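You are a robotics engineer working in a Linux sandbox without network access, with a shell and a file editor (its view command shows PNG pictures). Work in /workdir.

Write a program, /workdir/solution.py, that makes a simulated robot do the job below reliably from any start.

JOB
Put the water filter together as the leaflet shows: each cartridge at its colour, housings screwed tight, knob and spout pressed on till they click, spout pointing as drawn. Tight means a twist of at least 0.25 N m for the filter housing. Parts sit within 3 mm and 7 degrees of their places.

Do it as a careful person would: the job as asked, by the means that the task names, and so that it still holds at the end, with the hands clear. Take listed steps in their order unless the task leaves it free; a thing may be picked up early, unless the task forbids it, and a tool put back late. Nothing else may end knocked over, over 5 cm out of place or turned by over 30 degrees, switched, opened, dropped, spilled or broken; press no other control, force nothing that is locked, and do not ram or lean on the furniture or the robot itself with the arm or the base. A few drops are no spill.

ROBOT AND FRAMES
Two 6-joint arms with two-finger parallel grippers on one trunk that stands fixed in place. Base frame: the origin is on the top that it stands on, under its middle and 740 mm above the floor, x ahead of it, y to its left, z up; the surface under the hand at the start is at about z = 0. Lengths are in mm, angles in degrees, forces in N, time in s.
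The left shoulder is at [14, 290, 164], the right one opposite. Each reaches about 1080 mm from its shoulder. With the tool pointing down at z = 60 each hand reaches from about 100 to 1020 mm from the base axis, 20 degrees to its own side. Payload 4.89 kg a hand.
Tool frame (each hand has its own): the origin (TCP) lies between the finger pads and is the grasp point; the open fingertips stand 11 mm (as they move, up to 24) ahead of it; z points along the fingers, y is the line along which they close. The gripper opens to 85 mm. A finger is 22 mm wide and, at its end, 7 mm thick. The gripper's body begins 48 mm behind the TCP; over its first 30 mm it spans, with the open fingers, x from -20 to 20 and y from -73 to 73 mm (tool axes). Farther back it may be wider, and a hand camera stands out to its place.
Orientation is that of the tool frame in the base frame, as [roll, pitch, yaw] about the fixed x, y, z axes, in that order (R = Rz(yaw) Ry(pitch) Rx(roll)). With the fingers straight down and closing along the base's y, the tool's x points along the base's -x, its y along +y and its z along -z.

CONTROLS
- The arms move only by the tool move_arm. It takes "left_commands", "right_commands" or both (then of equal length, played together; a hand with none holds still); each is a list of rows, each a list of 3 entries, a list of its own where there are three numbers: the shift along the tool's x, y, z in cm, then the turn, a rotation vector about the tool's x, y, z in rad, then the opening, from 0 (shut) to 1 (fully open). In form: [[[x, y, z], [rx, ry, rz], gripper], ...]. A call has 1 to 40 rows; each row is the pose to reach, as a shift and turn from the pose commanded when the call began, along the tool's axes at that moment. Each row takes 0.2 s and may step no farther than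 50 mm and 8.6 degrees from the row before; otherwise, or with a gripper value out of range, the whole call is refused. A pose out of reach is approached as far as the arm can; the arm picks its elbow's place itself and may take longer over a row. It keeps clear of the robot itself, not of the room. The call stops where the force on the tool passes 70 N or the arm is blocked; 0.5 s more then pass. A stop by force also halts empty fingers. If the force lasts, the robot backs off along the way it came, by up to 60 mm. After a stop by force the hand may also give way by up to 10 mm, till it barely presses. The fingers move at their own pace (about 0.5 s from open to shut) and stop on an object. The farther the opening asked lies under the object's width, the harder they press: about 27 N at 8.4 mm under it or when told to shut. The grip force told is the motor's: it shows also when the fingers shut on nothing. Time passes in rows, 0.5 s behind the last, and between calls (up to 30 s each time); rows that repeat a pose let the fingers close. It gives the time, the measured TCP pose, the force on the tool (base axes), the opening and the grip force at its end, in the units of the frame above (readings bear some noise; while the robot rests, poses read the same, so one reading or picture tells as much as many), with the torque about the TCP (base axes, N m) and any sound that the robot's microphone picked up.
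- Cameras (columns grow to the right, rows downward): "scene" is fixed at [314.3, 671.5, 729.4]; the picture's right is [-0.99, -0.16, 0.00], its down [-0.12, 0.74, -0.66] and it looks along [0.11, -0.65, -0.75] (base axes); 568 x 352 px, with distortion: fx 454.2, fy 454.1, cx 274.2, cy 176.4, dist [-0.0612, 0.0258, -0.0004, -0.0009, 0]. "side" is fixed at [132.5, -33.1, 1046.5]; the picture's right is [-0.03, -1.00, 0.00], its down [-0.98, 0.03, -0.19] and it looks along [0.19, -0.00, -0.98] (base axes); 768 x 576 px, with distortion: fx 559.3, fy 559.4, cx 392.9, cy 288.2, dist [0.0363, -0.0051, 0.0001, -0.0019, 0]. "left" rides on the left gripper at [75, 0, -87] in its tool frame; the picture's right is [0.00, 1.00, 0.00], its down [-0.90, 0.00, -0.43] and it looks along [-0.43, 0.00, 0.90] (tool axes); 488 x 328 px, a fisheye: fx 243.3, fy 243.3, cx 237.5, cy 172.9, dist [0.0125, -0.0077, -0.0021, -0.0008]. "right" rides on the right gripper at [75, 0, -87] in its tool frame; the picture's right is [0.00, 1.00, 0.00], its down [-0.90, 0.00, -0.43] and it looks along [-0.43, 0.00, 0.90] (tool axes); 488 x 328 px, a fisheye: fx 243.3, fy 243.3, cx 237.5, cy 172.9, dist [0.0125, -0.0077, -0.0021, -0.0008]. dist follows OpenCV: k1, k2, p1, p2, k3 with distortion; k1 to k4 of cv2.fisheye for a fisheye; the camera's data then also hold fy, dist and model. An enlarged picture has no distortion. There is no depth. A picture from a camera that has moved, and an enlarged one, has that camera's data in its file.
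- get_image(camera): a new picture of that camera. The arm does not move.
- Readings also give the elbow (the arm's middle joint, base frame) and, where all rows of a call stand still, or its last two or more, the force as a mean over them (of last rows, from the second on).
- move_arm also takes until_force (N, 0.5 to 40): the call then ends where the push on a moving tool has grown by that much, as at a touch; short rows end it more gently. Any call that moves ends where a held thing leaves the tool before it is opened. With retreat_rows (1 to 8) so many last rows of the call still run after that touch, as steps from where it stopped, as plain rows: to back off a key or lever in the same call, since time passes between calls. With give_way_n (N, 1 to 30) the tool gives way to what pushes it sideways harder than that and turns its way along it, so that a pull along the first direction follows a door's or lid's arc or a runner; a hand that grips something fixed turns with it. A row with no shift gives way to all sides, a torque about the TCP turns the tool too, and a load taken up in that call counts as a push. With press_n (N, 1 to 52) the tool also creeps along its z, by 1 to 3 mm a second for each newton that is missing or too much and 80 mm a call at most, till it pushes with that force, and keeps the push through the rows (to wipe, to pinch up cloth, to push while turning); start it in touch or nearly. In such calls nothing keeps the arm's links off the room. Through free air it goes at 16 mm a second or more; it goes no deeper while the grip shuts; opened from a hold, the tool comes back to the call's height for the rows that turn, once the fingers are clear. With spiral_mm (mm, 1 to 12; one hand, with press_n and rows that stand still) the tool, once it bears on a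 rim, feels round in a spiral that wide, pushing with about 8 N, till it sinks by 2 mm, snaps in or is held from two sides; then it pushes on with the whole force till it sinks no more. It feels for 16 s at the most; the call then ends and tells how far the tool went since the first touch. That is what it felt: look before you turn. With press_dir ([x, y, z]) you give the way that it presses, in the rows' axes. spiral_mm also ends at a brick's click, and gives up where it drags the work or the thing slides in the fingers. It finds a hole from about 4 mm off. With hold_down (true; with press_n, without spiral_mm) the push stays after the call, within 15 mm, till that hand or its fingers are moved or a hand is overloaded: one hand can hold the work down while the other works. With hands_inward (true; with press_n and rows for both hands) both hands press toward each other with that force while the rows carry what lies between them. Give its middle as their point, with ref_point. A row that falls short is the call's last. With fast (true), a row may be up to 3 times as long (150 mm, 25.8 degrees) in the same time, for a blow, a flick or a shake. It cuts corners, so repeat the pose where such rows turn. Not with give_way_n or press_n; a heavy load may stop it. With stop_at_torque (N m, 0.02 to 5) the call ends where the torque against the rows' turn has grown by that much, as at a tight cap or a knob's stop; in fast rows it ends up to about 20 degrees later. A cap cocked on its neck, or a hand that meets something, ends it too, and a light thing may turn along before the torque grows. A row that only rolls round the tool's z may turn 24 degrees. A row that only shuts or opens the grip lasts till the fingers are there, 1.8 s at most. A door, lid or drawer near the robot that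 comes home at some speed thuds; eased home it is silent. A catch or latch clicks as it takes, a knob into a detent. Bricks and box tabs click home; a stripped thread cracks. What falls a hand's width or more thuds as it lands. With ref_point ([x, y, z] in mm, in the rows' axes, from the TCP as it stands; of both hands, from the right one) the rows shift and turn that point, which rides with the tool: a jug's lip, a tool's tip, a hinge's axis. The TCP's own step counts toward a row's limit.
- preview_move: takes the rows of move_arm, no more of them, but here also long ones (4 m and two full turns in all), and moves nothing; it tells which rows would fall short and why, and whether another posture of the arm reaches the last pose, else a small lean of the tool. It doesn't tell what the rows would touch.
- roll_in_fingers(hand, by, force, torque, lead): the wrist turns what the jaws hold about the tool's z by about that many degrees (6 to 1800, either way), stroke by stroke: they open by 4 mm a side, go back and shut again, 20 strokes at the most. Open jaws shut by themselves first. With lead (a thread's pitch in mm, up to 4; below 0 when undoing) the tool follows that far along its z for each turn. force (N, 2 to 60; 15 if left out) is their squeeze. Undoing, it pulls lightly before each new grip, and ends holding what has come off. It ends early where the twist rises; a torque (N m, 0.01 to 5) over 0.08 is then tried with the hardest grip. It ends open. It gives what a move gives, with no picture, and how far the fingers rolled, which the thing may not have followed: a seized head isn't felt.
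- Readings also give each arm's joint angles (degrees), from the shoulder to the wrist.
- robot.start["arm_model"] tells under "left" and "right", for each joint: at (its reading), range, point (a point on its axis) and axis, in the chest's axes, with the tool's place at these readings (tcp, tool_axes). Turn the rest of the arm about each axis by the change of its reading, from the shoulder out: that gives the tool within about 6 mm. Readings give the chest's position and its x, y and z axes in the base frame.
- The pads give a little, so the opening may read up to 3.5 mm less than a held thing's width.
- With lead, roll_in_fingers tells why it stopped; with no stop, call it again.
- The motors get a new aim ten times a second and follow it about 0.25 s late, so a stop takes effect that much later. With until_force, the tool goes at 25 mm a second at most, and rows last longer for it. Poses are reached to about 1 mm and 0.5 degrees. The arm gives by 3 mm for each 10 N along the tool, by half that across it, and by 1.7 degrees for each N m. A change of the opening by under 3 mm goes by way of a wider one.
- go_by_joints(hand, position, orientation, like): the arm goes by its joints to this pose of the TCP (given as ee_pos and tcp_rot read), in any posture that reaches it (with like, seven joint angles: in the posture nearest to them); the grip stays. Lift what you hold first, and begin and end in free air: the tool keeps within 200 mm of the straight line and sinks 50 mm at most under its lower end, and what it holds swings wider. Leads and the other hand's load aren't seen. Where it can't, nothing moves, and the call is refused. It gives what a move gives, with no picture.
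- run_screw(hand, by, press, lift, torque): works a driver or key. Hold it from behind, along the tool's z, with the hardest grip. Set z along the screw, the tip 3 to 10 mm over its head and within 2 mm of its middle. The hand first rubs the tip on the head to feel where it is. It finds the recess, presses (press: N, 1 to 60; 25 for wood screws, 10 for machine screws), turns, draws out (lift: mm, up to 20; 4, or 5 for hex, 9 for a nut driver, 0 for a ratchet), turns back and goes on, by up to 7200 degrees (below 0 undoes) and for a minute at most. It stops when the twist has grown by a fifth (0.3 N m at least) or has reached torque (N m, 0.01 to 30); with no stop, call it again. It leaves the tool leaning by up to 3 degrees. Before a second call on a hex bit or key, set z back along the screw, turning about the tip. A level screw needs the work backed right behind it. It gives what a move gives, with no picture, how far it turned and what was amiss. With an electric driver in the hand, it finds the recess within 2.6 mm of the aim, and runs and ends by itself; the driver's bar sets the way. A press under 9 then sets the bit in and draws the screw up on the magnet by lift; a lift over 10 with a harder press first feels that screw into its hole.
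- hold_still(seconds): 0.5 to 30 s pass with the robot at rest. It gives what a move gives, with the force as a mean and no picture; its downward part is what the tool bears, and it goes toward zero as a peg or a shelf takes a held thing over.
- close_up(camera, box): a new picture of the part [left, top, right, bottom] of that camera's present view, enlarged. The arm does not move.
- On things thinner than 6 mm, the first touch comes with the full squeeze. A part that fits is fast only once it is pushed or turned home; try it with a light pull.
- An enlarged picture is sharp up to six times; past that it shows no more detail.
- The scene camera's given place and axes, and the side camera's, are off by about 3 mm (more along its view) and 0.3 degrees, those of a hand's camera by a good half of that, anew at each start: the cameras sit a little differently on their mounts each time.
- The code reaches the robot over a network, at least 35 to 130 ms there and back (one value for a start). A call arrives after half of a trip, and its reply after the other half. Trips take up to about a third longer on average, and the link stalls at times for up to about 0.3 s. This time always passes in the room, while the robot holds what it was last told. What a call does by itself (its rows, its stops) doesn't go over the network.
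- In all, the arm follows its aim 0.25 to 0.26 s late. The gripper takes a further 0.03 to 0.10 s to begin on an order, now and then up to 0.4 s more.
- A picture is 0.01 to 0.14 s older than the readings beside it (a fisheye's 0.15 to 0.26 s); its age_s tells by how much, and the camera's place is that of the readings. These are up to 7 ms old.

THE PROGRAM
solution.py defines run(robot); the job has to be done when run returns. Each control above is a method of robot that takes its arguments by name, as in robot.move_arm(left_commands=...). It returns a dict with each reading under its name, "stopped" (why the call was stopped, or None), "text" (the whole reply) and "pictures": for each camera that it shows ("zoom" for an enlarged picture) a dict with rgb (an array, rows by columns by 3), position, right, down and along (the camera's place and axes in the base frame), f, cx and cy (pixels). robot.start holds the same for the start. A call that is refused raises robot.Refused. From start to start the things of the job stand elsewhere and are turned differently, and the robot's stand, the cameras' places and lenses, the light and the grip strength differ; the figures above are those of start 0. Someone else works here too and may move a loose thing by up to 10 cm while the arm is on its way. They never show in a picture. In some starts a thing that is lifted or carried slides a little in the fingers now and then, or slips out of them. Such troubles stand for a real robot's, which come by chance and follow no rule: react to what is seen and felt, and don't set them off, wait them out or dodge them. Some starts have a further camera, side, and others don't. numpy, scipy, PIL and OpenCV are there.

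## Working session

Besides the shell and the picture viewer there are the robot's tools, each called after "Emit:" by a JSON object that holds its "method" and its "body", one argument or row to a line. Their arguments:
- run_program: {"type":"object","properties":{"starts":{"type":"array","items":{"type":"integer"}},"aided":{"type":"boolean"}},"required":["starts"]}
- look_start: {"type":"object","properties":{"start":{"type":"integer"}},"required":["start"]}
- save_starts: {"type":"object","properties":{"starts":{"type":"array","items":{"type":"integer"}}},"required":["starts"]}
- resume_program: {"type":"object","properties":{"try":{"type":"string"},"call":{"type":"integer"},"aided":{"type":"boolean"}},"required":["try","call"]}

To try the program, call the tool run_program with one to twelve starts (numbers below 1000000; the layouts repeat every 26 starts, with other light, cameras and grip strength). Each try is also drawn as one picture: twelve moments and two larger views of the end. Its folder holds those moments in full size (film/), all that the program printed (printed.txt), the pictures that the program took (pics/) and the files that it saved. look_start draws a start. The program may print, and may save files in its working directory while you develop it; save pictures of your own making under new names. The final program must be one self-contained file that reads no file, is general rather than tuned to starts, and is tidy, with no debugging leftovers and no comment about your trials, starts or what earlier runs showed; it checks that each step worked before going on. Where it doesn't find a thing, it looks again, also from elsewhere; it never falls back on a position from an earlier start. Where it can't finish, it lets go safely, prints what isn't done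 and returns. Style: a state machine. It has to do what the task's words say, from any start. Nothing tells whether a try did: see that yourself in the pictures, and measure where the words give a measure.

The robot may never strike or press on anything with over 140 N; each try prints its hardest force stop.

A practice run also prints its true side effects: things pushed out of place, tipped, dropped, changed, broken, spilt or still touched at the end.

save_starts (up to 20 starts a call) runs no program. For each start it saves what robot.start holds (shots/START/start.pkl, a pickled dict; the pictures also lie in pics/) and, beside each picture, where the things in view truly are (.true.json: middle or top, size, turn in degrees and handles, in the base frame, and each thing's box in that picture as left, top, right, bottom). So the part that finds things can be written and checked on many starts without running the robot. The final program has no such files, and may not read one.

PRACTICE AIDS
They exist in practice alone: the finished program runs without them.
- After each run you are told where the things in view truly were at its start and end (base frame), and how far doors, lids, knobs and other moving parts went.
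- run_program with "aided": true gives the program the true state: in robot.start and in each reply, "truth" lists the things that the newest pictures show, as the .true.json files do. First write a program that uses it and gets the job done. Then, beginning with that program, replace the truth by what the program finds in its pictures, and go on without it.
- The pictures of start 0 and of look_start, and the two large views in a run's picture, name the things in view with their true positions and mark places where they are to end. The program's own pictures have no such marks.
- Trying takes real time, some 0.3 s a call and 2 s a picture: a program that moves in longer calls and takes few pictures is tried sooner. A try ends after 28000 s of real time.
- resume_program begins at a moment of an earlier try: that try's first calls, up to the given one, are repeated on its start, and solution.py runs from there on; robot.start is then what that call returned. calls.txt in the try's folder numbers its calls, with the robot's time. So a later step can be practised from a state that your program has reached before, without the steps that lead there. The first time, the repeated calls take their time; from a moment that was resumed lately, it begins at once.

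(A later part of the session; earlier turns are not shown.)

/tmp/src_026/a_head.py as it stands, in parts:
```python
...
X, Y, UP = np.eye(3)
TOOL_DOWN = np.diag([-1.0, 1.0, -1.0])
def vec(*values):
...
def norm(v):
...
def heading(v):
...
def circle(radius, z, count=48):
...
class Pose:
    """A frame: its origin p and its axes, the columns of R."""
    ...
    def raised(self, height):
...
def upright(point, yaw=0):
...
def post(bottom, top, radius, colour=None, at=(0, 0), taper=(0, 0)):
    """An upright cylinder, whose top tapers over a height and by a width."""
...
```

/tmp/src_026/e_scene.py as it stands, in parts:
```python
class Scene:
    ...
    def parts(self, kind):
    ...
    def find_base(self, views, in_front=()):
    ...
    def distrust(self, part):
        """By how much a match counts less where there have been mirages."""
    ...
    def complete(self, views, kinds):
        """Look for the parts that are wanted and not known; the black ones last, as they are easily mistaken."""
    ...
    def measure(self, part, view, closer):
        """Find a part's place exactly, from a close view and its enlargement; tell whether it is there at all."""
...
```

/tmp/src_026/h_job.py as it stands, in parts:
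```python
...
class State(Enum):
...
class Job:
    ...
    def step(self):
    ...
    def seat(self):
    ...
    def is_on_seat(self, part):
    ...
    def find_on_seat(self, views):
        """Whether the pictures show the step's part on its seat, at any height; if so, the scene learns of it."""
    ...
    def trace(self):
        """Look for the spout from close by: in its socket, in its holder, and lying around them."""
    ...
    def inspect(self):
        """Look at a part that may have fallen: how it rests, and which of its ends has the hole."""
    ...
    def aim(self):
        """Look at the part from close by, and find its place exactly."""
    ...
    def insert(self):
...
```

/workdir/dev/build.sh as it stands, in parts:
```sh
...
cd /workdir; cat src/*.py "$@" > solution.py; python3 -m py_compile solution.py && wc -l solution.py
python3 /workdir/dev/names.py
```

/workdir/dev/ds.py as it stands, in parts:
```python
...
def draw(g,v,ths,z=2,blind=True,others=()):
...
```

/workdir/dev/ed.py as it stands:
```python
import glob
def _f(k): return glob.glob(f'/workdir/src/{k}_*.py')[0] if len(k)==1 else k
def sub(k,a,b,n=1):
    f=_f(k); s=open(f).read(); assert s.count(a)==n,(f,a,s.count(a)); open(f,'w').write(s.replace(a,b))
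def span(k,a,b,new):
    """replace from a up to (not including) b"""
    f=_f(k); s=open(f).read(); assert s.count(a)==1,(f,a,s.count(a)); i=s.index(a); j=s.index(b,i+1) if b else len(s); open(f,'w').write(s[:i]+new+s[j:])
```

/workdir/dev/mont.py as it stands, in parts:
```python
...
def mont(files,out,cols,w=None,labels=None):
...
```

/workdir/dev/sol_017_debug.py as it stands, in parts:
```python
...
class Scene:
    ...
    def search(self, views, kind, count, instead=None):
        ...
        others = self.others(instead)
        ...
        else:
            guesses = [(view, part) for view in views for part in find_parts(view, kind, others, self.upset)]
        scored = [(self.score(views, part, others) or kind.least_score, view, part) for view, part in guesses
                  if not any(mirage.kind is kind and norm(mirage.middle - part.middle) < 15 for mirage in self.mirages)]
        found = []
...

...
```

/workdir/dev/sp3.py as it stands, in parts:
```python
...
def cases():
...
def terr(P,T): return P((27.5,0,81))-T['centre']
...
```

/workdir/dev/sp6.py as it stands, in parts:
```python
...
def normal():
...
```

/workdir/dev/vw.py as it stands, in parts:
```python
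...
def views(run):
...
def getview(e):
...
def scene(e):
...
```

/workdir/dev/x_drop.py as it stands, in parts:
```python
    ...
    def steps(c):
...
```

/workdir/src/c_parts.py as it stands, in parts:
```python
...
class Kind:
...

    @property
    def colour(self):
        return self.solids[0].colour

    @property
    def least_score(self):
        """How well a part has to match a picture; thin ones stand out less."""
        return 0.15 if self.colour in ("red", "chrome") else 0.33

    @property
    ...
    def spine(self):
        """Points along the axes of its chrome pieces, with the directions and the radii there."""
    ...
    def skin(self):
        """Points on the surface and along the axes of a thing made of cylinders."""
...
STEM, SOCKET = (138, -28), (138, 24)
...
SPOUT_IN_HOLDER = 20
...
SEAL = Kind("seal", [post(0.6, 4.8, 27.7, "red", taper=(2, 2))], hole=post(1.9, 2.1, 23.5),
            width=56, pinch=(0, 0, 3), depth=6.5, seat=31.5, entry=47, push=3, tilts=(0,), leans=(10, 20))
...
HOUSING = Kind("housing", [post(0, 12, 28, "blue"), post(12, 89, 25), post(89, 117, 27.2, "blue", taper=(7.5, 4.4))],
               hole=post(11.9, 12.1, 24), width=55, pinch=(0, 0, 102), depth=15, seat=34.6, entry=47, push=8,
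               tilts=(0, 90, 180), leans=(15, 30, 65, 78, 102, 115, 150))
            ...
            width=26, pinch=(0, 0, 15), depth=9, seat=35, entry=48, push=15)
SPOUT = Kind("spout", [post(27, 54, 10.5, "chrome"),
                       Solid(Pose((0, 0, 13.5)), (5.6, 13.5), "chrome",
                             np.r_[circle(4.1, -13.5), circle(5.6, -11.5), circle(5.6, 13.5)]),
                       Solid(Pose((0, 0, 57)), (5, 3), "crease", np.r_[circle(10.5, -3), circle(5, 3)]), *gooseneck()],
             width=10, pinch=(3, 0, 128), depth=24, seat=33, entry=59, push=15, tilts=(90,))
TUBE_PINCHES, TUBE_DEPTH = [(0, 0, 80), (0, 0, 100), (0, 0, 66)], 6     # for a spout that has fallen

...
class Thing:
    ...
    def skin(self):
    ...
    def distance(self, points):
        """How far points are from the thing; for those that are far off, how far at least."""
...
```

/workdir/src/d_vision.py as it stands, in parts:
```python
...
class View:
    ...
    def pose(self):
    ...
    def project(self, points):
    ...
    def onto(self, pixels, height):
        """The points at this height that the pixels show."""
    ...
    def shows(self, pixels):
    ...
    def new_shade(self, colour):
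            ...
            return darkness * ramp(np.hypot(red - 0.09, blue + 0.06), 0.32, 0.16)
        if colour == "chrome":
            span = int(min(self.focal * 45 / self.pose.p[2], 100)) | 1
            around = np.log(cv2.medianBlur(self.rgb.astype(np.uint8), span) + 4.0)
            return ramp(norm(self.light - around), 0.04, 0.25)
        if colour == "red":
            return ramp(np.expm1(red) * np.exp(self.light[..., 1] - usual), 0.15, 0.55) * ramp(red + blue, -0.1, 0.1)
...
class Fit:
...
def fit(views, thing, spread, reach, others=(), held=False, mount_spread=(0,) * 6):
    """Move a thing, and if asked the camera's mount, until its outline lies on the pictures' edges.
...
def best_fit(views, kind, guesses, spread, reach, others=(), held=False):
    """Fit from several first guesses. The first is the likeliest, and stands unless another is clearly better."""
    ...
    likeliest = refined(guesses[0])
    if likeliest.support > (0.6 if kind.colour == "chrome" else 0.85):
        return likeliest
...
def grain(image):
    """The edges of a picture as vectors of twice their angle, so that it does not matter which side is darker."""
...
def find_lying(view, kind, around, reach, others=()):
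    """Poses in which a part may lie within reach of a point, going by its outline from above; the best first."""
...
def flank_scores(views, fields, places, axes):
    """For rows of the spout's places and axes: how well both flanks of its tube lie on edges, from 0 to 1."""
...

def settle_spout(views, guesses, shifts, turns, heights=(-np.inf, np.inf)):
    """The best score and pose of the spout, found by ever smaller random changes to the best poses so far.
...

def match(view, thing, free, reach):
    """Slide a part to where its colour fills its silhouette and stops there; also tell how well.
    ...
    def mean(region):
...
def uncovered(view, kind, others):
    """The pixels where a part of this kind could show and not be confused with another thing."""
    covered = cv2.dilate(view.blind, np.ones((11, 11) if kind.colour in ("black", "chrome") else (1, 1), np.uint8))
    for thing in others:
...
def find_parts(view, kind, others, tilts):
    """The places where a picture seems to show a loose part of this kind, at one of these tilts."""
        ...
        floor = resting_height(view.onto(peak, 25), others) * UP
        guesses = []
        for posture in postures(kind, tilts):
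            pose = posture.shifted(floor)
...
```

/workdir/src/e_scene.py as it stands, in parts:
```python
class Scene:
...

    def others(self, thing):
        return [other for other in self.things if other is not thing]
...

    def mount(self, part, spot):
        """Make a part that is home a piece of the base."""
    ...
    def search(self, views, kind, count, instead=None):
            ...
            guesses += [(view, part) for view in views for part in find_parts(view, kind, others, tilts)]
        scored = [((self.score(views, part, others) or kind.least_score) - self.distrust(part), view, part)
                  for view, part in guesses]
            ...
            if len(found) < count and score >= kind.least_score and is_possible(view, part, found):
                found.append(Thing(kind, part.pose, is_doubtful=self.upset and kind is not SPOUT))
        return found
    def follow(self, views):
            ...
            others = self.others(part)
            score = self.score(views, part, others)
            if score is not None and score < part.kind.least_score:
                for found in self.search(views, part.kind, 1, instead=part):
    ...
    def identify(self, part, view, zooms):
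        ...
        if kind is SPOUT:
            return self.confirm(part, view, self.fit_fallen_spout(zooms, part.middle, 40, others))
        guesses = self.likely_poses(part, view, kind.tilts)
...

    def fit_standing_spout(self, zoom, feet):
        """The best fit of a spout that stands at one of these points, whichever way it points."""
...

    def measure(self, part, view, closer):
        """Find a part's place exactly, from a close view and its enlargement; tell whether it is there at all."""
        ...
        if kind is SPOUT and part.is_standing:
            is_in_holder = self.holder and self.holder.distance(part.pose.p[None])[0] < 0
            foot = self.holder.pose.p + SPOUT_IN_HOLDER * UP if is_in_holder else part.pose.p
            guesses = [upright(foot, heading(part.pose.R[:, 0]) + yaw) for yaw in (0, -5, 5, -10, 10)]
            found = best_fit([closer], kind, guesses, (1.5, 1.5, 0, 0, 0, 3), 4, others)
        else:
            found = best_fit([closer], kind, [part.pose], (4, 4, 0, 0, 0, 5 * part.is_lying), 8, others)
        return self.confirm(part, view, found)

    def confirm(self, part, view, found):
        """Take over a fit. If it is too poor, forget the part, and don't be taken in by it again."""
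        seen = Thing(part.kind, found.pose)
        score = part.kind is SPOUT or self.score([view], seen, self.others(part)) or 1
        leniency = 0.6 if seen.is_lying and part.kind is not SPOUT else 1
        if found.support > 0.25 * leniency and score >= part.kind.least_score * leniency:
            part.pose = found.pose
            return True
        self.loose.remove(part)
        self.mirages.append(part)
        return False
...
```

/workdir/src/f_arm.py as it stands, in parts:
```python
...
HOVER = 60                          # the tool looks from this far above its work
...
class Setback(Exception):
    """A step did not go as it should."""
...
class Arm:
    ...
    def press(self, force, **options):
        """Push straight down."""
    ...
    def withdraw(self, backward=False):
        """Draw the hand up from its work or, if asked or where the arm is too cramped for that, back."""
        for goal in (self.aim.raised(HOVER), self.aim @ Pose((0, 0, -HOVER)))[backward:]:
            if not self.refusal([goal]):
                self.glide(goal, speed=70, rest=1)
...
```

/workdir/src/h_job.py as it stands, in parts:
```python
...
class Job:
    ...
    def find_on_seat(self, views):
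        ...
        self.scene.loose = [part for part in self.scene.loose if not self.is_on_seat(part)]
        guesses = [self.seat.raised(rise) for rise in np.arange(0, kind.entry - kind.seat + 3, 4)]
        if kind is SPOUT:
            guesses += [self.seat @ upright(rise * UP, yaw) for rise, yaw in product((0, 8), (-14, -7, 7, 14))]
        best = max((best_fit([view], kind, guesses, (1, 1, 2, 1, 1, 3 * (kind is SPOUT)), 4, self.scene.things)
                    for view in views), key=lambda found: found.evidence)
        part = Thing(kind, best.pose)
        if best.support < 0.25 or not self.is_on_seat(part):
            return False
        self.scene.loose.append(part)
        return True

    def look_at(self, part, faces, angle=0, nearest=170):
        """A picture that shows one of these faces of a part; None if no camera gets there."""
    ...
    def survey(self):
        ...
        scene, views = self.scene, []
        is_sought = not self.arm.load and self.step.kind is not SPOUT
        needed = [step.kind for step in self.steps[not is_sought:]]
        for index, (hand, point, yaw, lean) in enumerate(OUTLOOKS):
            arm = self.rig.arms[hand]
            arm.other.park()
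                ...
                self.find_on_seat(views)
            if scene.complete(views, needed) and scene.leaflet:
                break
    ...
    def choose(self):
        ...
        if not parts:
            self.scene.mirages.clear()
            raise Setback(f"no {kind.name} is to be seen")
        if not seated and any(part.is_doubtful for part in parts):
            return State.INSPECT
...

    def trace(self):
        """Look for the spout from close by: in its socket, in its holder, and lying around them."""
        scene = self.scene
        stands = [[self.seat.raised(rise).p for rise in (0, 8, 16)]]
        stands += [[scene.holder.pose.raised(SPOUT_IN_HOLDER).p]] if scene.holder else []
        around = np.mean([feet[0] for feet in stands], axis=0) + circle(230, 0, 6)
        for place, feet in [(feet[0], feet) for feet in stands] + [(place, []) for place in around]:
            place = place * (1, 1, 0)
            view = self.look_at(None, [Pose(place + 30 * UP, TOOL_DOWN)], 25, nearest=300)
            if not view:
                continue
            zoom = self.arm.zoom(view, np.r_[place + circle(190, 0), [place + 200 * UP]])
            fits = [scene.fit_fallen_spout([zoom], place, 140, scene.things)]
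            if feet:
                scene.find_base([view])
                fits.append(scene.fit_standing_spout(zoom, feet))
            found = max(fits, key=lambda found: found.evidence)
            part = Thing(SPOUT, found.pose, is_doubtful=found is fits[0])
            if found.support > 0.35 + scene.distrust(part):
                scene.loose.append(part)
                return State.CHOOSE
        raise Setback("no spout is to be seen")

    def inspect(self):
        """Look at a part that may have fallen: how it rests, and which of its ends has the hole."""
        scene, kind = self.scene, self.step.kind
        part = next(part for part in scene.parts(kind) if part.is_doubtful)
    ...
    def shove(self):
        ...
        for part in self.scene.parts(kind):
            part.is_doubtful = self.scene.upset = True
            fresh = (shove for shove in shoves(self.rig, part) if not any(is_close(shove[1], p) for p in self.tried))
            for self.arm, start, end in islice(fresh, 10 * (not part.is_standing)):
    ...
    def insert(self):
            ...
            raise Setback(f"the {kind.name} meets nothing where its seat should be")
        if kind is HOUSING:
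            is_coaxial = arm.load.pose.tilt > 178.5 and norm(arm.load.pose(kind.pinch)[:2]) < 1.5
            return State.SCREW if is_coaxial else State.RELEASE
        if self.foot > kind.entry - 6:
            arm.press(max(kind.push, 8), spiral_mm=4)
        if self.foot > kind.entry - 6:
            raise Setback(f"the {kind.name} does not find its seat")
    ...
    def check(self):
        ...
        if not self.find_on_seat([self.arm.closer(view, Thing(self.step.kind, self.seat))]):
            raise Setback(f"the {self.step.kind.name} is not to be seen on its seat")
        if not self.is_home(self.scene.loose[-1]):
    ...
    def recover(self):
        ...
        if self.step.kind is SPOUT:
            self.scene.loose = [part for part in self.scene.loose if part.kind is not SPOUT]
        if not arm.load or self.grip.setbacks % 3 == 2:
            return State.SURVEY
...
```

```bash
cd /workdir && python3 - <<'E'
import sys; sys.path.insert(0,'/workdir/dev')
from ed import *
sub('d','(0.6 if kind.colour == "chrome" else 0.85)','(0.68 if kind.colour == "chrome" else 0.85)')
sub('c','post(27, 54, 10.5, "chrome")','post(27, 54, 10.4, "chrome")')
sub('c','np.r_[circle(10.5, -3), circle(5, 3)]','np.r_[circle(10.4, -3), circle(5, 3)]')
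E
export OMP_NUM_THREADS=1; python3 dev/sp3.py trace 0 > /tmp/a.txt & python3 dev/sp3.py trace 1 > /tmp/b.txt; wait; sort -k1,1 -k2,2n /tmp/a.txt /tmp/b.txt | cut -c5-;  python3 dev/sp3.py inspect 0 > /tmp/a.txt & python3 dev/sp3.py inspect 1 > /tmp/b.txt; wait; sort -k1,1 -k2,2n /tmp/a.txt /tmp/b.txt | cut -c5-
```

```text
start1 38 true off 42 shows 1 | score 0.75 err 5 sup 0.54 ev 52  1.2+0.4s
start10 36 true off 195 shows 1 | score 0.73 err 297 sup 0.12 ev 28  1.9+0.6s
start10 38 true off 179 shows 1 | score 0.64 err 273 sup 0.37 ev 24  1.8+0.5s
start10 46 true off 206 shows 1 | score 0.79 err 301 sup 0.15 ev 10  1.8+0.7s
start10 48 true off 173 shows 1 | score 0.67 err 343 sup 0.33 ev 12  1.7+0.6s
start10 50 true off 204 shows 1 | score 0.67 err 268 sup 0.32 ev 25  1.9+0.6s
start10 52 true off 238 shows 1 | score 0.47 err 328 sup 0.43 ev 21  1.8+0.7s
start15 32 true off 138 shows 1 | score 0.72 err 4 sup 0.45 ev 49  2.0+0.8s
start2 37 true off 104 shows 1 | score 0.73 err 3 sup 0.46 ev 34  1.1+0.4s
start2 45 true off 98 shows 1 | score 0.73 err 10 sup 0.41 ev 20  1.2+0.4s
start2 53 true off 53 shows 1 | score 0.74 err 6 sup 0.60 ev 39  1.2+0.4s
start2 61 true off 55 shows 1 | score 0.86 err 1 sup 0.71 ev 70  1.4+0.4s
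start2 69 true off 70 shows 1 | score 0.85 err 4 sup 0.67 ev 68  1.5+0.5s
start2 77 true off 60 shows 1 | score 0.78 err 2 sup 0.59 ev 68  1.5+0.5s
start21 31 true off 270 shows 0 | score 0.41 err 396 sup 0.13 ev 9  2.0+0.6s
start21 35 true off 289 shows 0 | score 0.50 err 257 sup 0.00 ev 0  1.9+0.4s
start21 37 true off 274 shows 1 | score 0.68 err 318 sup 0.22 ev 11  1.8+0.6s
start21 39 true off 173 shows 1 | score 0.79 err 5 sup 0.49 ev 56  1.8+0.6s
start23 32 true off 235 shows 1 | score 0.40 err 224 sup 0.11 ev -0  1.7+0.6s
start23 40 true off 235 shows 1 | score 0.41 err 218 sup 0.19 ev 3  1.7+0.6s
start23 42 true off 165 shows 1 | score 0.49 err 53 sup 0.27 ev 12  1.7+0.6s
start23 52 true off 240 shows 0 | score 0.37 err 120 sup 0.10 ev -12  1.8+0.6s
start23 54 true off 145 shows 1 | score 0.75 err 8 sup 0.58 ev 52  1.6+0.6s
start23 58 true off 254 shows 0 | score 0.58 err 268 sup 0.00 ev 0  1.5+0.4s
start4 31 true off 132 shows 1 | score 0.63 err 283 sup 0.28 ev 4  1.4+0.5s
start4 33 true off 389 shows 0 | score 0.68 err 441 sup 0.28 ev 18  1.9+0.6s
start4 35 true off 337 shows 0 | score 0.54 err 376 sup 0.33 ev 15  1.8+0.6s
start4 37 true off 267 shows 1 | score 0.37 err 342 sup 0.13 ev 1  1.9+0.5s
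start4 39 true off 110 shows 1 | score 0.57 err 277 sup 0.12 ev 20  1.9+0.6s
start4 43 true off 131 shows 1 | score 0.72 err 219 sup 0.19 ev 23  1.7+0.6s
start6 31 true off 305 shows 0 | score 0.56 err 262 sup 0.18 ev 8  1.8+0.6s
start6 33 true off 343 shows 0 | score 0.67 err 519 sup 0.31 ev 11  2.0+0.5s
start6 35 true off 290 shows 0 | score 0.42 err 225 sup 0.24 ev 13  1.8+0.6s
start6 37 true off 224 shows 0 | score 0.49 err 108 sup 0.21 ev 6  1.6+0.6s
start6 45 true off 322 shows 0 | score 0.48 err 290 sup 0.09 ev 1  1.8+0.7s
start6 47 true off 348 shows 0 | score 0.68 err 457 sup 0.33 ev 18  1.7+0.8s
start7 32 true off 266 shows 0 | score 0.67 err 377 sup 0.07 ev 5  2.4+0.6s
start7 34 true off 413 shows 0 | score 0.71 err 427 sup 0.21 ev 4  2.0+0.6s
start7 36 true off 298 shows 0 | score 0.55 err 367 sup 0.19 ev 16  1.9+0.8s
start7 38 true off 132 shows 1 | score 0.80 err 10 sup 0.55 ev 58  2.2+0.6s
ld': 20, 'trace': 40, 'aim': 22, 'inspect': 32} 42
ld': 20, 'trace': 40, 'aim': 22, 'inspect': 32} 42
start1 42 was off 4 score 0.78 err 0.2 | fit sup 0.56 ev 116 err [-0.5  0.4  0.4] tilt 93/93  2.0s
start10 42 was off 265 score 0.58 err 266.5 | fit sup 0.18 ev 4 err [-206.5  167.3   -5. ] tilt 99/104  2.3s
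start10 56 was off 324 score 0.53 err 369.7 | fit sup 0.15 ev 14 err [  -0.7 -368.1   31.3] tilt 72/104  2.2s
start10 90 was off 270 score 0.59 err 270.9 | fit sup 0.18 ev -4 err [-209.2  171.5  -12.6] tilt 89/104  2.1s
start10 104 was off 117 score 0.31 err 116.1 | fit sup 0.19 ev -11 err [  21.9 -113.7   -3.7] tilt 92/104  2.3s
start10 114 was off 325 score 0.52 err 331.6 | fit sup 0.34 ev 19 err [-229.6  236.7  -16.4] tilt 85/104  2.1s
start10 130 was off 332 score 0.51 err 333.5 | fit sup 0.15 ev -2 err [ -29.5 -332.7    3.9] tilt 61/104  2.2s
start10 168 was off 282 score 0.56 err 330.5 | fit sup 0.31 ev 22 err [-227.8  239.1  -17.9] tilt 87/104  2.2s
start15 36 was off 20 score 0.66 err 1.4 | fit sup 0.38 ev 78 err [-0.1  1.2  0.2] tilt 90/90  2.1s
start2 41 was off 14 score 0.56 err 1.6 | fit sup 0.41 ev 48 err [ 0.8 -0.2  0.3] tilt 92/91  2.0s
start2 49 was off 4 score 0.67 err 2.1 | fit sup 0.34 ev 44 err [2.1 0.2 0.4] tilt 93/91  2.1s
start2 57 was off 4 score 0.76 err 1.6 | fit sup 0.67 ev 92 err [ 1.5 -0.4 -1.2] tilt 92/91  2.0s
start2 65 was off 4 score 0.78 err 2.1 | fit sup 0.68 ev 131 err [ 0.4 -1.8  0.8] tilt 92/93  2.1s
start2 73 was off 8 score 0.78 err 1.8 | fit sup 0.50 ev 96 err [-0.  -1.5  1. ] tilt 93/93  2.0s
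start2 81 was off 6 score 0.77 err 4.0 | fit sup 0.56 ev 125 err [ 0.8 -2.3  0.7] tilt 93/93  2.3s
start21 43 was off 12 score 0.64 err 4.8 | fit sup 0.48 ev 99 err [ 0.   1.6 -3.8] tilt 105/105  2.5s
start23 36 was off 149 score 0.33 err 165.2 | fit sup 0.18 ev 1 err [138.2 -89.7 -14.5] tilt 97/104  2.2s
start23 46 was off 93 score 0.57 err 9.7 | fit sup 0.53 ev 88 err [-1.4  2.9 -7.2] tilt 98/104  2.2s
start23 66 was off 16 score 0.50 err 29.4 | fit sup 0.18 ev 10 err [-17.    2.9  23.8] tilt 109/93  2.2s
start23 78 was off 98 score 0.47 err 30.1 | fit sup 0.19 ev 19 err [-10.2   2.5  29.4] tilt 82/93  2.1s
start23 88 was off 1 score 0.76 err 1.1 | fit sup 0.38 ev 88 err [ 0.3  0.  -1.6] tilt 93/93  2.2s
start4 51 was off 113 score 0.27 err 93.1 | fit sup 0.05 ev -24 err [ 41.2  31.5 -75.6] tilt 105/2  2.1s
start4 60 was off 295 score 0.70 err 299.6 | fit sup 0.09 ev 42 err [298.8 -29.5   4. ] tilt 90/94  2.2s
start4 100 was off 72 score 0.54 err 10.2 | fit sup 0.24 ev 26 err [ 4.5 -8.3  1. ] tilt 92/94  2.0s
start4 110 was off 123 score 0.37 err 125.4 | fit sup 0.25 ev 8 err [-91.9  86.6  -4. ] tilt 99/94  2.3s
start4 122 was off 86 score 0.54 err 3.5 | fit sup 0.59 ev 97 err [ 1.2 -2.6  0.9] tilt 94/94  2.1s
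start4 136 was off 130 score 0.25 err 120.8 | fit sup 0.15 ev -14 err [ 98.1 -69.5 -15.9] tilt 87/94  2.0s
start6 41 was off 224 score 0.46 err 229.6 | fit sup 0.14 ev -7 err [ -34.7 -223.3   31.7] tilt 77/93  2.0s
start6 51 was off 446 score 0.54 err 454.9 | fit sup 0.31 ev 26 err [-268.   368.3    2.9] tilt 86/93  2.1s
start6 65 was off 291 score 0.42 err 327.7 | fit sup 0.11 ev 0 err [-189.3  266.4   33.6] tilt 85/93  2.0s
start6 83 was off 11 score 0.74 err 1.2 | fit sup 0.50 ev 116 err [0.5 1.3 0.8] tilt 93/93  2.1s
start7 42 was off 15 score 0.75 err 0.7 | fit sup 0.53 ev 121 err [-0.3  0.2  0.2] tilt 99/98  2.1s
ld': 20, 'trace': 40, 'aim': 22, 'inspect': 32} 42
ld': 20, 'trace': 40, 'aim': 22, 'inspect': 32} 42
```

```bash
cd /workdir && cat > dev/sp7.py <<'E'
from sp3 import *
C=cases(); ims=[]; lab=[]
for run,i,es,T in C['trace']:
    if f'{run[9:]}:{i}' not in sys.argv[1:]: continue
    e=es[0]; v=getview(e); S=scene(e); place=v.onto(v.size/2,30)*(1,1,0); O=S.things
    g=find_lying(v,SPOUT,place,140,O)[:12]
    s,P=settle_spout([v],g,np.eye(3),.8*np.eye(3),(0,32))
    im=draw(G,v,[Thing(SPOUT,P)]); cv2.circle(im,tuple(v.project(vec(*T['centre'])).round().astype(int).tolist()),8,(0,255,0),2)
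    ims.append(im); lab.append(f'{run[9:]}:{i} {s:.2f} {v.size}')
mont(ims,'/tmp/m.png',4,450,lab)
E
export OMP_NUM_THREADS=1; python3 dev/sp7.py 10:46 10:36 7:34 4:43 4:31 21:37 23:42 6:33
```

```text
(no output)
```

View /tmp/m.png

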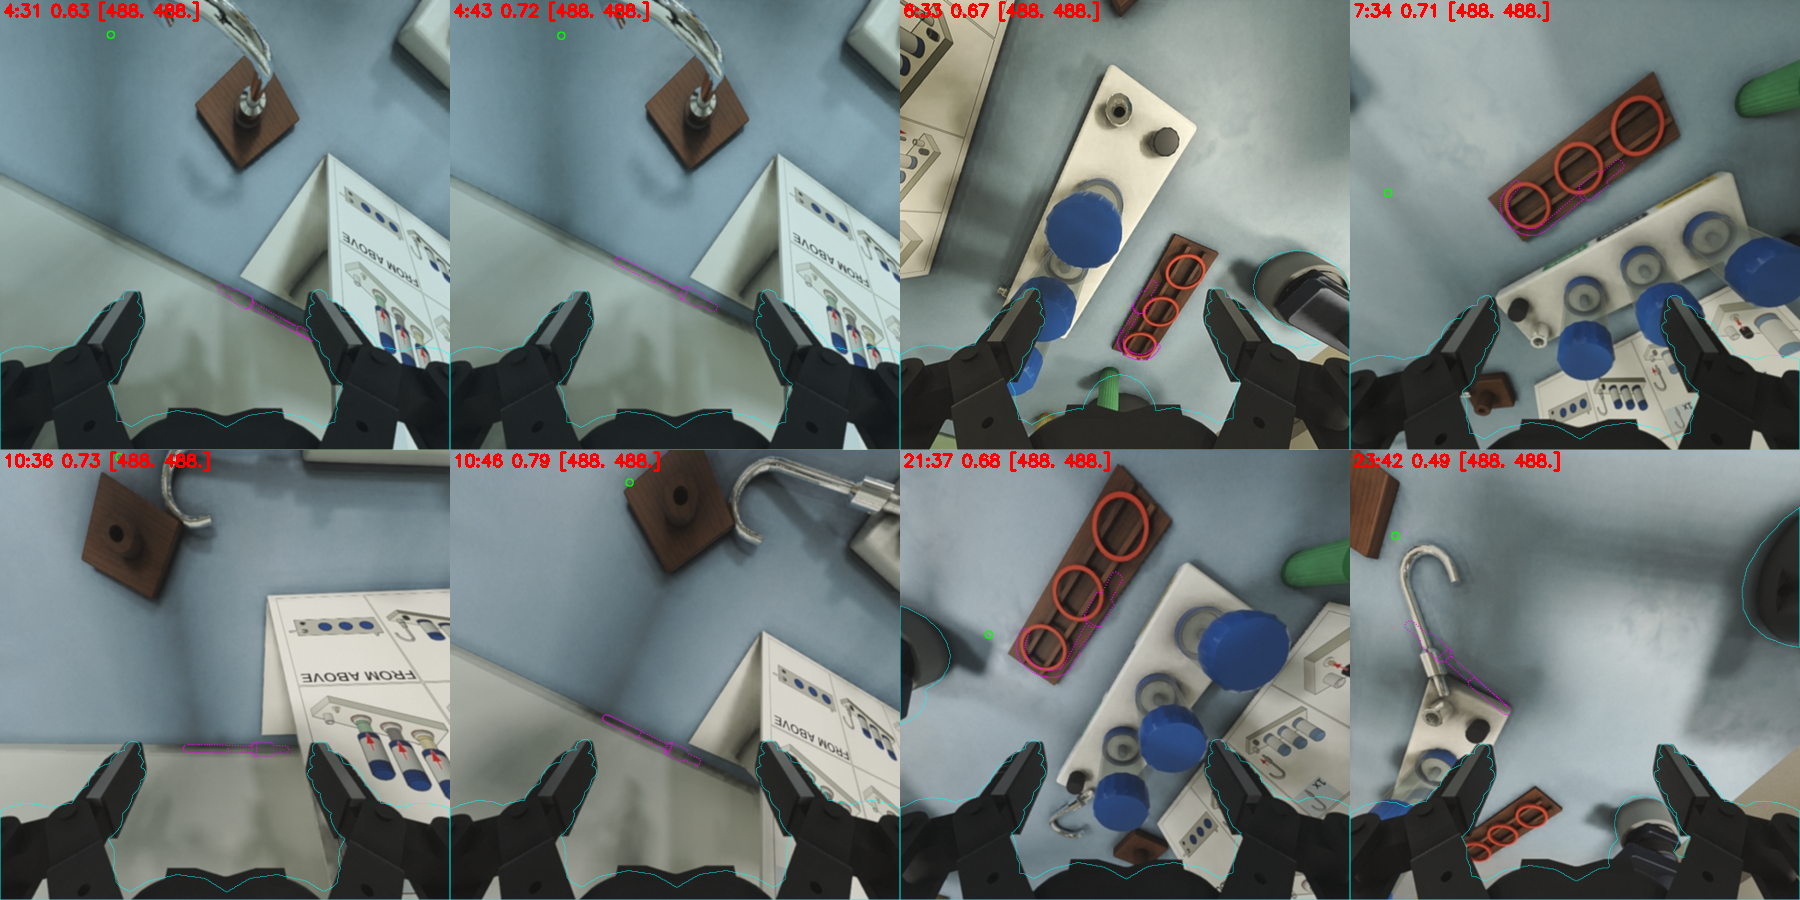

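```bash
cd /workdir && python3 - <<'E'
import sys; sys.path.insert(0,'/workdir/dev')
from ed import *
span('d','def settle_spout(views','def match(view, thing','''def fit_spout(views, guesses, others):
    """Fit the standing or lying spout, whose reflections mislead a plain fit unless it starts very near.

    So it is first searched for by ever smaller random changes to the best poses so far.
    """
    random, middle = np.random.default_rng(0), SPOUT.spine[0].mean(axis=0)
    places, axes = np.array([pose.p for pose in guesses]), np.array([pose.R for pose in guesses])
    is_lying, scales = guesses[0].tilt > 45, [float(view.scale(guesses[0](middle))) for view in views]
    grains = [grain(scale * cv2.GaussianBlur(view.light, (0, 0), 0.35 * scale)) * (view.blind == 0)[..., None]
              for view, scale in zip(views, scales)]
    for spread in (8, 6, 5, 4, 3, 2, 1.5, 1):
        picks = random.integers(len(places), size=1500)
        shift, tip, roll = random.normal(size=(3, len(picks), 3)) * spread * random.random((len(picks), 1)) ** 0.5
        twist = (0.8 if is_lying else 0.1) * tip + 2.5 * roll[:, :1] * axes[picks, :, 2]
        turned = Rotation.from_rotvec(np.radians(twist)).as_matrix() @ axes[picks]
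        moved = places[picks] + ((axes[picks] - turned) @ middle + shift if is_lying else 0.08 * shift)
        places, axes = np.r_[places, moved], np.r_[axes, turned]
        if is_lying:
            lowest = (places[:, 2:] + axes[:, 2] @ SPOUT.skin.T).min(axis=1)
            places[:, 2] += np.clip(lowest, 0, SEAL.seat) - lowest
        fields = [cv2.GaussianBlur(image, (0, 0), (0.45 + spread / 5) * scale) for image, scale in zip(grains, scales)]
        scores = flank_scores(views, fields, places, axes) - is_lying * (np.abs(axes[:, 2, 1]) < 0.7)
        best = np.argsort(-scores)[:60]
        places, axes = places[best], axes[best]
    spread = (2, 2, 2, 2, 2, 4) if is_lying else (1.5, 1.5, 1, 0.7, 0.7, 3)
    found = fit(views, Thing(SPOUT, Pose(places[0], axes[0])), spread, 2.5, others)
    return Fit(found.pose, support=np.sqrt(found.support * max(scores.max(), 0)))


def fit_standing_spout(view, feet, others):
    """The best fit of a spout that stands at one of these points, whichever way it points."""
    return fit_spout([view], [upright(foot, yaw) for foot, yaw in product(feet, range(0, 360, 10))], others)


def fit_fallen_spout(views, around, reach, others):
    """The best fit of a spout that lies within reach of a point, flat or with one end on something."""
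    guesses, fits = find_lying(views[-1], SPOUT, around, reach, others), []
    while guesses and len(fits) < 5:
        alike = [guess for guess in guesses if norm(guess.p - guesses[0].p) < 30]
        guesses = [guess for guess in guesses if guess not in alike]
        fits.append(fit_spout(views, alike[:8], others))
    return max(fits, key=lambda found: found.support)


''')
# no colour search for chrome any more
span('d','''        if colour == "chrome":
            span''','''        if colour == "red":''','')
sub('d','''(11, 11) if kind.colour in ("black", "chrome") else (1, 1)''','''(11, 11) if kind.colour == "black" else (1, 1)''')
sub('c','''return 0.15 if self.colour in ("red", "chrome") else 0.33''','''return 0.15 if self.colour == "red" else 0.33''')
sub('c','''TUBE_PINCHES, TUBE_DEPTH =''','''SPOUT_SUPPORT = 0.42    # a poorer fit is a mistake
TUBE_PINCHES, TUBE_DEPTH =''')
span('e','''        guesses = []
        if kind is SPOUT and self.holder:''','''        scored = [''','''        guesses = [(view, part) for view in views
                   for part in find_parts(view, kind, others, kind.tilts if self.upset else (0,))]
''')
sub('e','is_doubtful=self.upset and kind is not SPOUT))','is_doubtful=self.upset))')
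sub('e','''            score = self.score(views, part, others)
            if score is not None''','''            score = None if part.kind is SPOUT else self.score(views, part, others)
            if score is not None''')
sub('e','self.fit_fallen_spout(zooms, part.middle, 40, others)','fit_fallen_spout(zooms, part.middle, 50, others)')
span('e','    def fit_standing_spout','    def measure(','')
span('e','''            is_in_holder = self.holder and''','''        else:
            found = best_fit([closer], kind, [part.pose]''','''            is_in_holder = self.holder and self.holder.distance(part.pose.p[None])[0] < 0
            found = fit_standing_spout(closer, [self.spout_foot if is_in_holder else part.pose.p], others)
        elif kind is SPOUT:
            found = fit_spout([closer], [part.pose], others)
''')
span('e','''        seen = Thing(part.kind, found.pose)
        score = part.kind is SPOUT''','''            part.pose = found.pose
            return True''','''        seen = Thing(part.kind, found.pose)
        if part.kind is SPOUT:
            is_there = found.support > SPOUT_SUPPORT
        else:
            score, leniency = self.score([view], seen, self.others(part)) or 1, 0.6 if seen.is_lying else 1
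            is_there = found.support > 0.25 * leniency and score >= part.kind.least_score * leniency
        if is_there:
''')
sub('e','''    def others(self, thing):''','''    @property
    def spout_foot(self):
        return self.holder.pose.raised(SPOUT_IN_HOLDER).p

    def others(self, thing):''')
sub('e','''    def mount(self, part, spot):''','''    def forget(self, kind):
        self.loose = [part for part in self.loose if part.kind is not kind]

    def mount(self, part, spot):''')
sub('f','''        for goal in (self.aim.raised(HOVER), self.aim @ Pose((0, 0, -HOVER)))[backward:]:
''','''        up, back = self.aim.raised(HOVER), self.aim @ Pose((0, 0, -HOVER))
        for goal in (back, up) if backward else (up, back):
''')
E
cat > dev/sp8.py <<'E'
from sp6 import *
N=normal(); mode=sys.argv[1]; print(N['aim'][0][3])
for run,i,es,T in N[mode]:
    e=es[0]; v=getview(e); S=scene(e); t0=time.time(); O=[t for t in S.things if t.kind is not SPOUT]
    feet=[S.spout_foot] if mode=='aim' else [(S.base.pose@Pose((*SOCKET,33+r))).p for r in (0,8,16)]
    f=fit_standing_spout(v,feet,O); o=e['fits'][0]; old=Pose(o[1],o[2]); t1=time.time()
    bad=[fit_standing_spout(v,[p+d for p in feet],O).support for d in (vec(35,0,0),vec(0,35,0),vec(-30,-30,0))]
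    print(run[2:],i,'sup %.2f z %.0f tilt %.1f/%d'%(f.support,f.pose.p[2],f.pose.tilt,T['tilt']),terr(f.pose,T).round(1),'yaw %.1f old %.1f true %s'%(heading(f.pose.R[:,0]),heading(old.R[:,0]),T.get('turn')),terr(old,T).round(1),'false',np.round(bad,2),flush=True)
E
export OMP_NUM_THREADS=1; python3 dev/sp8.py aim > /tmp/a.txt & python3 dev/sp8.py check > /tmp/b.txt; wait; cat /tmp/a.txt; tail -n +2 /tmp/b.txt
```

```text
{'name': 'filter spout', 'centre': [454.0, -217.0, 101.0], 'size': [76.0, 21.0, 162.0], 'yaw': -59.0, 'tilt': 1, 'foot_top_z': [19.0, 183.0]}
1_start22 41 sup 0.53 z 19 tilt 0.8/1 [-0.9  0.5 -1.6] yaw -59.8 old -59.5 true None [-0.5  0.2  0. ] false [0.12 0.2  0.14]
1_start23 42 sup 0.62 z 19 tilt 0.4/1 [-0.4  0.9 -0.8] yaw -70.8 old -70.9 true None [-0.2  0.1  0. ] false [0.16 0.18 0.  ]
3_start0 59 sup 0.58 z 20 tilt 0.8/1 [-1.1  1.1  0.8] yaw -60.6 old -61.1 true None [-0.5 -0.3  0. ] false [0.1  0.21 0.02]
3_start15 51 sup 0.56 z 19 tilt 2.0/1 [ 0.3  0.4 -2.1] yaw -87.8 old -88.9 true None [-0.2  0.7  0. ] false [0.11 0.29 0.04]
3_start16 52 sup 0.52 z 19 tilt 0.5/1 [-0.8  0.5 -1.2] yaw -82.9 old -83.2 true None [-0.9  0.   0. ] false [0.07 0.17 0.05]
3_start17 48 sup 0.60 z 20 tilt 0.3/1 [-0.8  1.4 -0.4] yaw -80.7 old -81.2 true None [-0.9  0.5  0. ] false [0.15 0.25 0.02]
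3_start19 49 sup 0.61 z 19 tilt 1.1/1 [ 0.3  0.2 -1.1] yaw -73.4 old -72.2 true None [ 1. -0.  0.] false [0.09 0.13 0.  ]
3_start20 49 sup 0.58 z 19 tilt 0.5/1 [-0.6  1.2 -1.3] yaw -79.4 old -80.3 true None [-0.8  0.6  0. ] false [0.1  0.22 0.06]
3_start21 45 sup 0.58 z 19 tilt 0.6/1 [-0.   0.7 -1.3] yaw -67.7 old -68.7 true None [-0.2  0.   0. ] false [0.09 0.16 0.03]
3_start22 46 sup 0.57 z 19 tilt 0.8/1 [-1.2  0.4 -1.2] yaw -60.3 old -59.8 true None [-0.8  0.1  0. ] false [0.11 0.21 0.13]
3_start23 51 sup 0.59 z 20 tilt 0.4/1 [-0.3  0.8 -0.5] yaw -70.3 old -70.6 true None [-0.2  0.1  0. ] false [0.15 0.11 0.  ]
3_start24 47 sup 0.55 z 20 tilt 0.2/1 [-0.4  1.5 -0.2] yaw -66.7 old -67.2 true None [-0.1  0.4  0. ] false [0.08 0.16 0.1 ]
3_start25 53 sup 0.56 z 19 tilt 0.4/1 [-0.   1.2 -1.2] yaw -86.9 old -86.8 true None [0.1 0.6 0. ] false [0.05 0.17 0.08]
4_start1 15 sup 0.59 z 20 tilt 2.0/1 [-0.5 -0.1 -1.4] yaw -71.8 old -72.6 true None [-0.8 -0.2  0. ] false [0.14 0.17 0.  ]
4_start2 15 sup 0.54 z 21 tilt 1.1/1 [-0.7  0.4  0. ] yaw -38.7 old -39.3 true None [-0.1 -0.3  0. ] false [0.15 0.22 0.09]
4_start3 15 sup 0.58 z 19 tilt 0.8/1 [-0.5  0.4 -0.9] yaw -71.7 old -72.7 true None [-0.7 -0.3  0. ] false [0.11 0.2  0.  ]
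5_start1 33 sup 0.57 z 20 tilt 1.4/1 [-0.5  0.6 -0.7] yaw -71.8 old -72.5 true None [-0.7  0.1  0. ] false [0.12 0.19 0.  ]
5_start10 28 sup 0.56 z 20 tilt 1.0/1 [ 0.2  0.6 -0.5] yaw -93.3 old -93.2 true None [ 0.2 -0.  -0. ] false [0.08 0.14 0.  ]
5_start15 27 sup 0.57 z 19 tilt 1.0/1 [-0.2  0.9 -1.4] yaw -88.7 old -89.1 true None [-0.4  0.4  0. ] false [0.11 0.32 0.06]
5_start18 47 sup 0.59 z 19 tilt 0.7/1 [-0.   1.4 -1. ] yaw -60.4 old -61.3 true None [0.1 0.6 0. ] false [0.13 0.21 0.07]
5_start19 15 sup 0.59 z 19 tilt 0.9/1 [ 0.4  0.6 -1.2] yaw -72.6 old -72.3 true None [0.9 0.1 0. ] false [0.11 0.19 0.  ]
5_start2 15 sup 0.56 z 20 tilt 1.4/1 [-0.3 -0.2 -0.6] yaw -39.0 old -37.7 true None [0.5 0.  0. ] false [0.18 0.17 0.1 ]
5_start21 60 sup 0.58 z 20 tilt 0.7/2 [-0.2  1.6 -0.3] yaw -67.5 old -69.2 true None [-0.3  0.6 -0. ] false [0.12 0.14 0.04]
5_start23 15 sup 0.58 z 19 tilt 0.7/1 [-0.1  0.7 -1.1] yaw -70.3 old -70.9 true None [-0.1 -0.   0. ] false [0.14 0.15 0.  ]
5_start24 28 sup 0.55 z 19 tilt 0.3/1 [-0.7  1.3 -0.6] yaw -66.7 old -67.4 true None [-0.6  0.3  0. ] false [0.08 0.19 0.04]
5_start4 28 sup 0.59 z 19 tilt 0.8/1 [ 0.9  0.8 -1.7] yaw -86.4 old -85.5 true None [1.6 0.4 0. ] false [0.13 0.17 0.05]
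5_start6 15 sup 0.54 z 19 tilt 1.7/1 [ 0.2 -0.2 -1.9] yaw -87.4 old -87.7 true None [ 0.1 -0.1  0. ] false [0.13 0.28 0.04]
3_start0 65 sup 0.62 z 32 tilt 0.5/0 [ 0.7  0.4 -0.8] yaw -91.2 old -91.1 true None [0.7 0.2 0.5] false [0.11 0.14 0.05]
3_start15 57 sup 0.59 z 32 tilt 0.7/0 [ 0.7  0.2 -1.7] yaw -91.1 old -91.2 true None [ 0.6 -0.9 -2.5] false [0.09 0.18 0.06]
3_start16 58 sup 0.58 z 31 tilt 0.6/0 [ 0.3 -0.4 -2. ] yaw -87.5 old -88.2 true None [-0.  -1.  -1.9] false [0.09 0.18 0.06]
3_start17 52 sup 0.60 z 31 tilt 0.7/0 [-0.7 -0.3 -1.9] yaw -90.0 old -88.7 true None [-0.4 -1.1 -2. ] false [0.12 0.21 0.06]
3_start20 55 sup 0.56 z 30 tilt 0.3/0 [ 1.  -0.1 -2.8] yaw -89.4 old -89.5 true None [ 1.  -0.8 -2.1] false [0.09 0.17 0.09]
3_start21 51 sup 0.61 z 31 tilt 0.8/0 [-0.1  0.3 -2.2] yaw -87.9 old -88.7 true None [-0.4 -0.  -1.5] false [0.1  0.2  0.06]
3_start22 50 sup 0.58 z 33 tilt 0.4/0 [-0.4  0.1 -0.3] yaw -90.4 old -90.4 true None [-0.6 -0.6 -0.2] false [0.14 0.14 0.06]
3_start23 57 sup 0.60 z 32 tilt 0.2/0 [ 0.2 -0.3 -1.1] yaw -90.5 old -90.4 true None [ 0.2 -1.1 -1.2] false [0.12 0.14 0.05]
3_start24 57 sup 0.22 z 33 tilt 2.0/104 [48.5 68.5 91.4] yaw -114.6 old -90.6 true None [59.9 63.3 90.4] false [0.09 0.11 0.21]
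3_start25 59 sup 0.41 z 32 tilt 1.5/0 [-0.2 -1.8 -1.4] yaw -88.6 old -88.5 true None [-0.2 -0.9 -1.4] false [0.09 0.18 0.05]
4_start1 21 sup 0.55 z 33 tilt 1.1/0 [-0.4 -0.1 -1. ] yaw -71.7 old -71.5 true None [-0.1 -0.9 -1.1] false [0.08 0.12 0.09]
4_start2 21 sup 0.58 z 32 tilt 0.4/0 [-0.2 -0.1 -1.1] yaw -73.9 old -74.0 true None [ 0.1 -1.4 -2.1] false [0.06 0.14 0.  ]
4_start3 21 sup 0.60 z 32 tilt 1.1/0 [ 0.  -0.8 -1.7] yaw -73.2 old -73.1 true None [ 0.3 -1.5 -2. ] false [0.11 0.11 0.  ]
5_start19 21 sup 0.55 z 32 tilt 1.2/0 [-0.1 -1.1 -2.1] yaw -76.1 old -76.0 true None [-0.3 -0.2  2. ] false [0.13 0.12 0.04]
5_start2 23 sup 0.62 z 33 tilt 0.2/0 [ 0.6  1.  -0.3] yaw -74.2 old -74.4 true None [ 0.9 -0.6 -1.8] false [0.09 0.13 0.  ]
5_start23 21 sup 0.60 z 32 tilt 0.2/0 [-0.2  0.8 -1. ] yaw -75.2 old -75.2 true None [-0.1  0.5 -0.1] false [0.13 0.11 0.14]
5_start6 21 sup 0.59 z 32 tilt 0.5/0 [ 0.5 -0.5 -0.8] yaw -72.7 old -73.3 true None [ 0.3 -0.6  0.9] false [0.07 0.13 0.  ]
```

```bash
cd /workdir && python3 - <<'E'
import sys; sys.path.insert(0,'/workdir/dev')
from ed import *
sub('d','(0.8 if is_lying else 0.1) * tip','(0.8 if is_lying else 0.05) * tip')
sub('d','(1.5, 1.5, 1, 0.7, 0.7, 3)','(1.5, 1.5, 1, 0.4, 0.4, 3)')
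sub('c','SPOUT_SUPPORT = 0.42 ','SPOUT_SUPPORT = 0.38 ')
span('h','''        guesses = [self.seat.raised(rise) for rise in np.arange''','''        self.scene.loose.append(part)
        return True''','''        guesses = [self.seat.raised(rise) for rise in np.arange(0, kind.entry - kind.seat + 3, 4)]
        if kind is SPOUT:
            best = fit_standing_spout(views[-1], [guess.p for guess in guesses], self.scene.things)
        else:
            best = max((best_fit([view], kind, guesses, (1, 1, 2, 1, 1, 0), 4, self.scene.things) for view in views),
                       key=lambda found: found.evidence)
        part = Thing(kind, best.pose)
        if best.support < (SPOUT_SUPPORT if kind is SPOUT else 0.25) or not self.is_on_seat(part):
            return False
''')
sub('h','''    def look_at(self, part''','''    def find_in_holder(self, arm, view):
        """Whether the spout shows in its holder; if so, the scene learns which way it points."""
        scene = self.scene
        if not scene.holder:
            return False
        around = scene.spout_foot + np.r_[circle(66, 135), [25 * UP]]
        if view.shows(view.project(around)).mean() < 0.9:
            return False
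        others = [thing for thing in scene.things if thing.kind is not SPOUT]
        found = fit_standing_spout(arm.zoom(view, around), [scene.spout_foot], others)
        if found.support > SPOUT_SUPPORT:
            scene.loose = [part for part in scene.loose if part in others] + [Thing(SPOUT, found.pose)]
        return found.support > SPOUT_SUPPORT

    def look_at(self, part''')
span('h','''        is_sought = not self.arm.load''','''        for index, (hand''','''        is_sought = not self.arm.load and self.step.kind is not SPOUT
        needed = [step.kind for step in self.steps[not is_sought:] if step.kind is not SPOUT]
        knows_spout = self.step.kind is SPOUT   # in its own step, it is traced from close by
''')
sub('h','''            if scene.complete(views, needed) and scene.leaflet:''','''            knows_spout = knows_spout or self.find_in_holder(arm, views[-1])
            if scene.complete(views, needed) and scene.leaflet and knows_spout:''')
sub('h','''            self.scene.mirages.clear()
''','''            self.scene.mirages.clear()
            self.scene.upset = True
''')
span('h','    def trace(self):','    def inspect(self):','''    def trace(self):
        """Look for the spout from close by: in its socket, in its holder, and lying around them."""
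        scene, best = self.scene, (SPOUT_SUPPORT, None)
        stands = [self.seat.p, scene.spout_foot] if scene.holder else [self.seat.p]
        for count, place in enumerate([*stands, *(np.mean(stands, axis=0) + circle(200, 0, 6))], start=1):
            view = self.look_at(None, [Pose((*place[:2], 70), TOOL_DOWN)], 15, nearest=290)
            if not view:
                continue
            if count == 1 and scene.find_base([view]):
                standing = self.seat.p + np.r_[circle(66, 140), [25 * UP]]
                if self.find_on_seat([self.arm.zoom(view, standing)]):
                    return State.CHOOSE
            if count == 2 and self.find_in_holder(self.arm, view):
                return State.CHOOSE
            zoom = self.arm.zoom(view, place * (1, 1, 0) + circle(230, 0))
            found = fit_fallen_spout([zoom], place, 170, scene.things)
            part = Thing(SPOUT, found.pose, is_doubtful=True)
            best = max(best, (found.support - scene.distrust(part), part), key=lambda item: item[0])
            if best[0] > (0.6 if count < len(stands) else 0.5):
                break
        if not best[1]:
            raise Setback("no spout is to be seen")
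        scene.loose.append(best[1])
        return State.CHOOSE

''')
sub('h','''        if kind is HOUSING:
            is_coaxial''','''        if self.foot > kind.entry - (1.3 if kind is HOUSING else 6):
            arm.press(max(kind.push, 8), spiral_mm=4)
        if kind is HOUSING:
            is_coaxial''')
sub('h','''        if self.foot > kind.entry - 6:
            arm.press(max(kind.push, 8), spiral_mm=4)
''','')
sub('h','''            raise Setback(f"the {self.step.kind.name} is not to be seen on its seat")''','''            self.scene.upset = True
            raise Setback(f"the {self.step.kind.name} is not to be seen on its seat")''')
sub('h','''            self.scene.loose = [part for part in self.scene.loose if part.kind is not SPOUT]
''','''            self.scene.forget(SPOUT)
''')
sub('h','''        others = [thing for thing in scene.things if thing.kind is not SPOUT]
''','''        others = [thing for thing in scene.things if thing.kind is not SPOUT]
''')
sub('h','''            scene.loose = [part for part in scene.loose if part in others] + [Thing(SPOUT, found.pose)]
''','''            scene.forget(SPOUT)
            scene.loose.append(Thing(SPOUT, found.pose))
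''')
E
cat > dev/sp9.py <<'E'
from sp3 import *
C=cases()
for mode in ('trace','inspect'):
  for run,i,es,T in C[mode][int(sys.argv[1])::2]:
    Z=[getview(e) for e in es]; e=es[-1]; S=scene(e); t0=time.time(); O=[t for t in S.things if t.kind is not SPOUT]; v=Z[-1]
    place=v.onto(v.size/2,30)*(1,1,0) if mode=='trace' else S.parts(SPOUT)[0].middle
    f=fit_fallen_spout(Z,place,170 if mode=='trace' else 50,O)
    print(mode[0],'%.2f'%f.support,run[9:],i,'off %.0f err %.0f'%(norm((T['centre']-place)[:2]),norm(terr(f.pose,T))),'%.0fs'%(time.time()-t0),flush=True)
E
export OMP_NUM_THREADS=1; python3 dev/sp9.py 0 > /tmp/a.txt & python3 dev/sp9.py 1 > /tmp/b.txt; wait; sort /tmp/a.txt /tmp/b.txt | column -c 200
```

```text
bash: column: command not found
```

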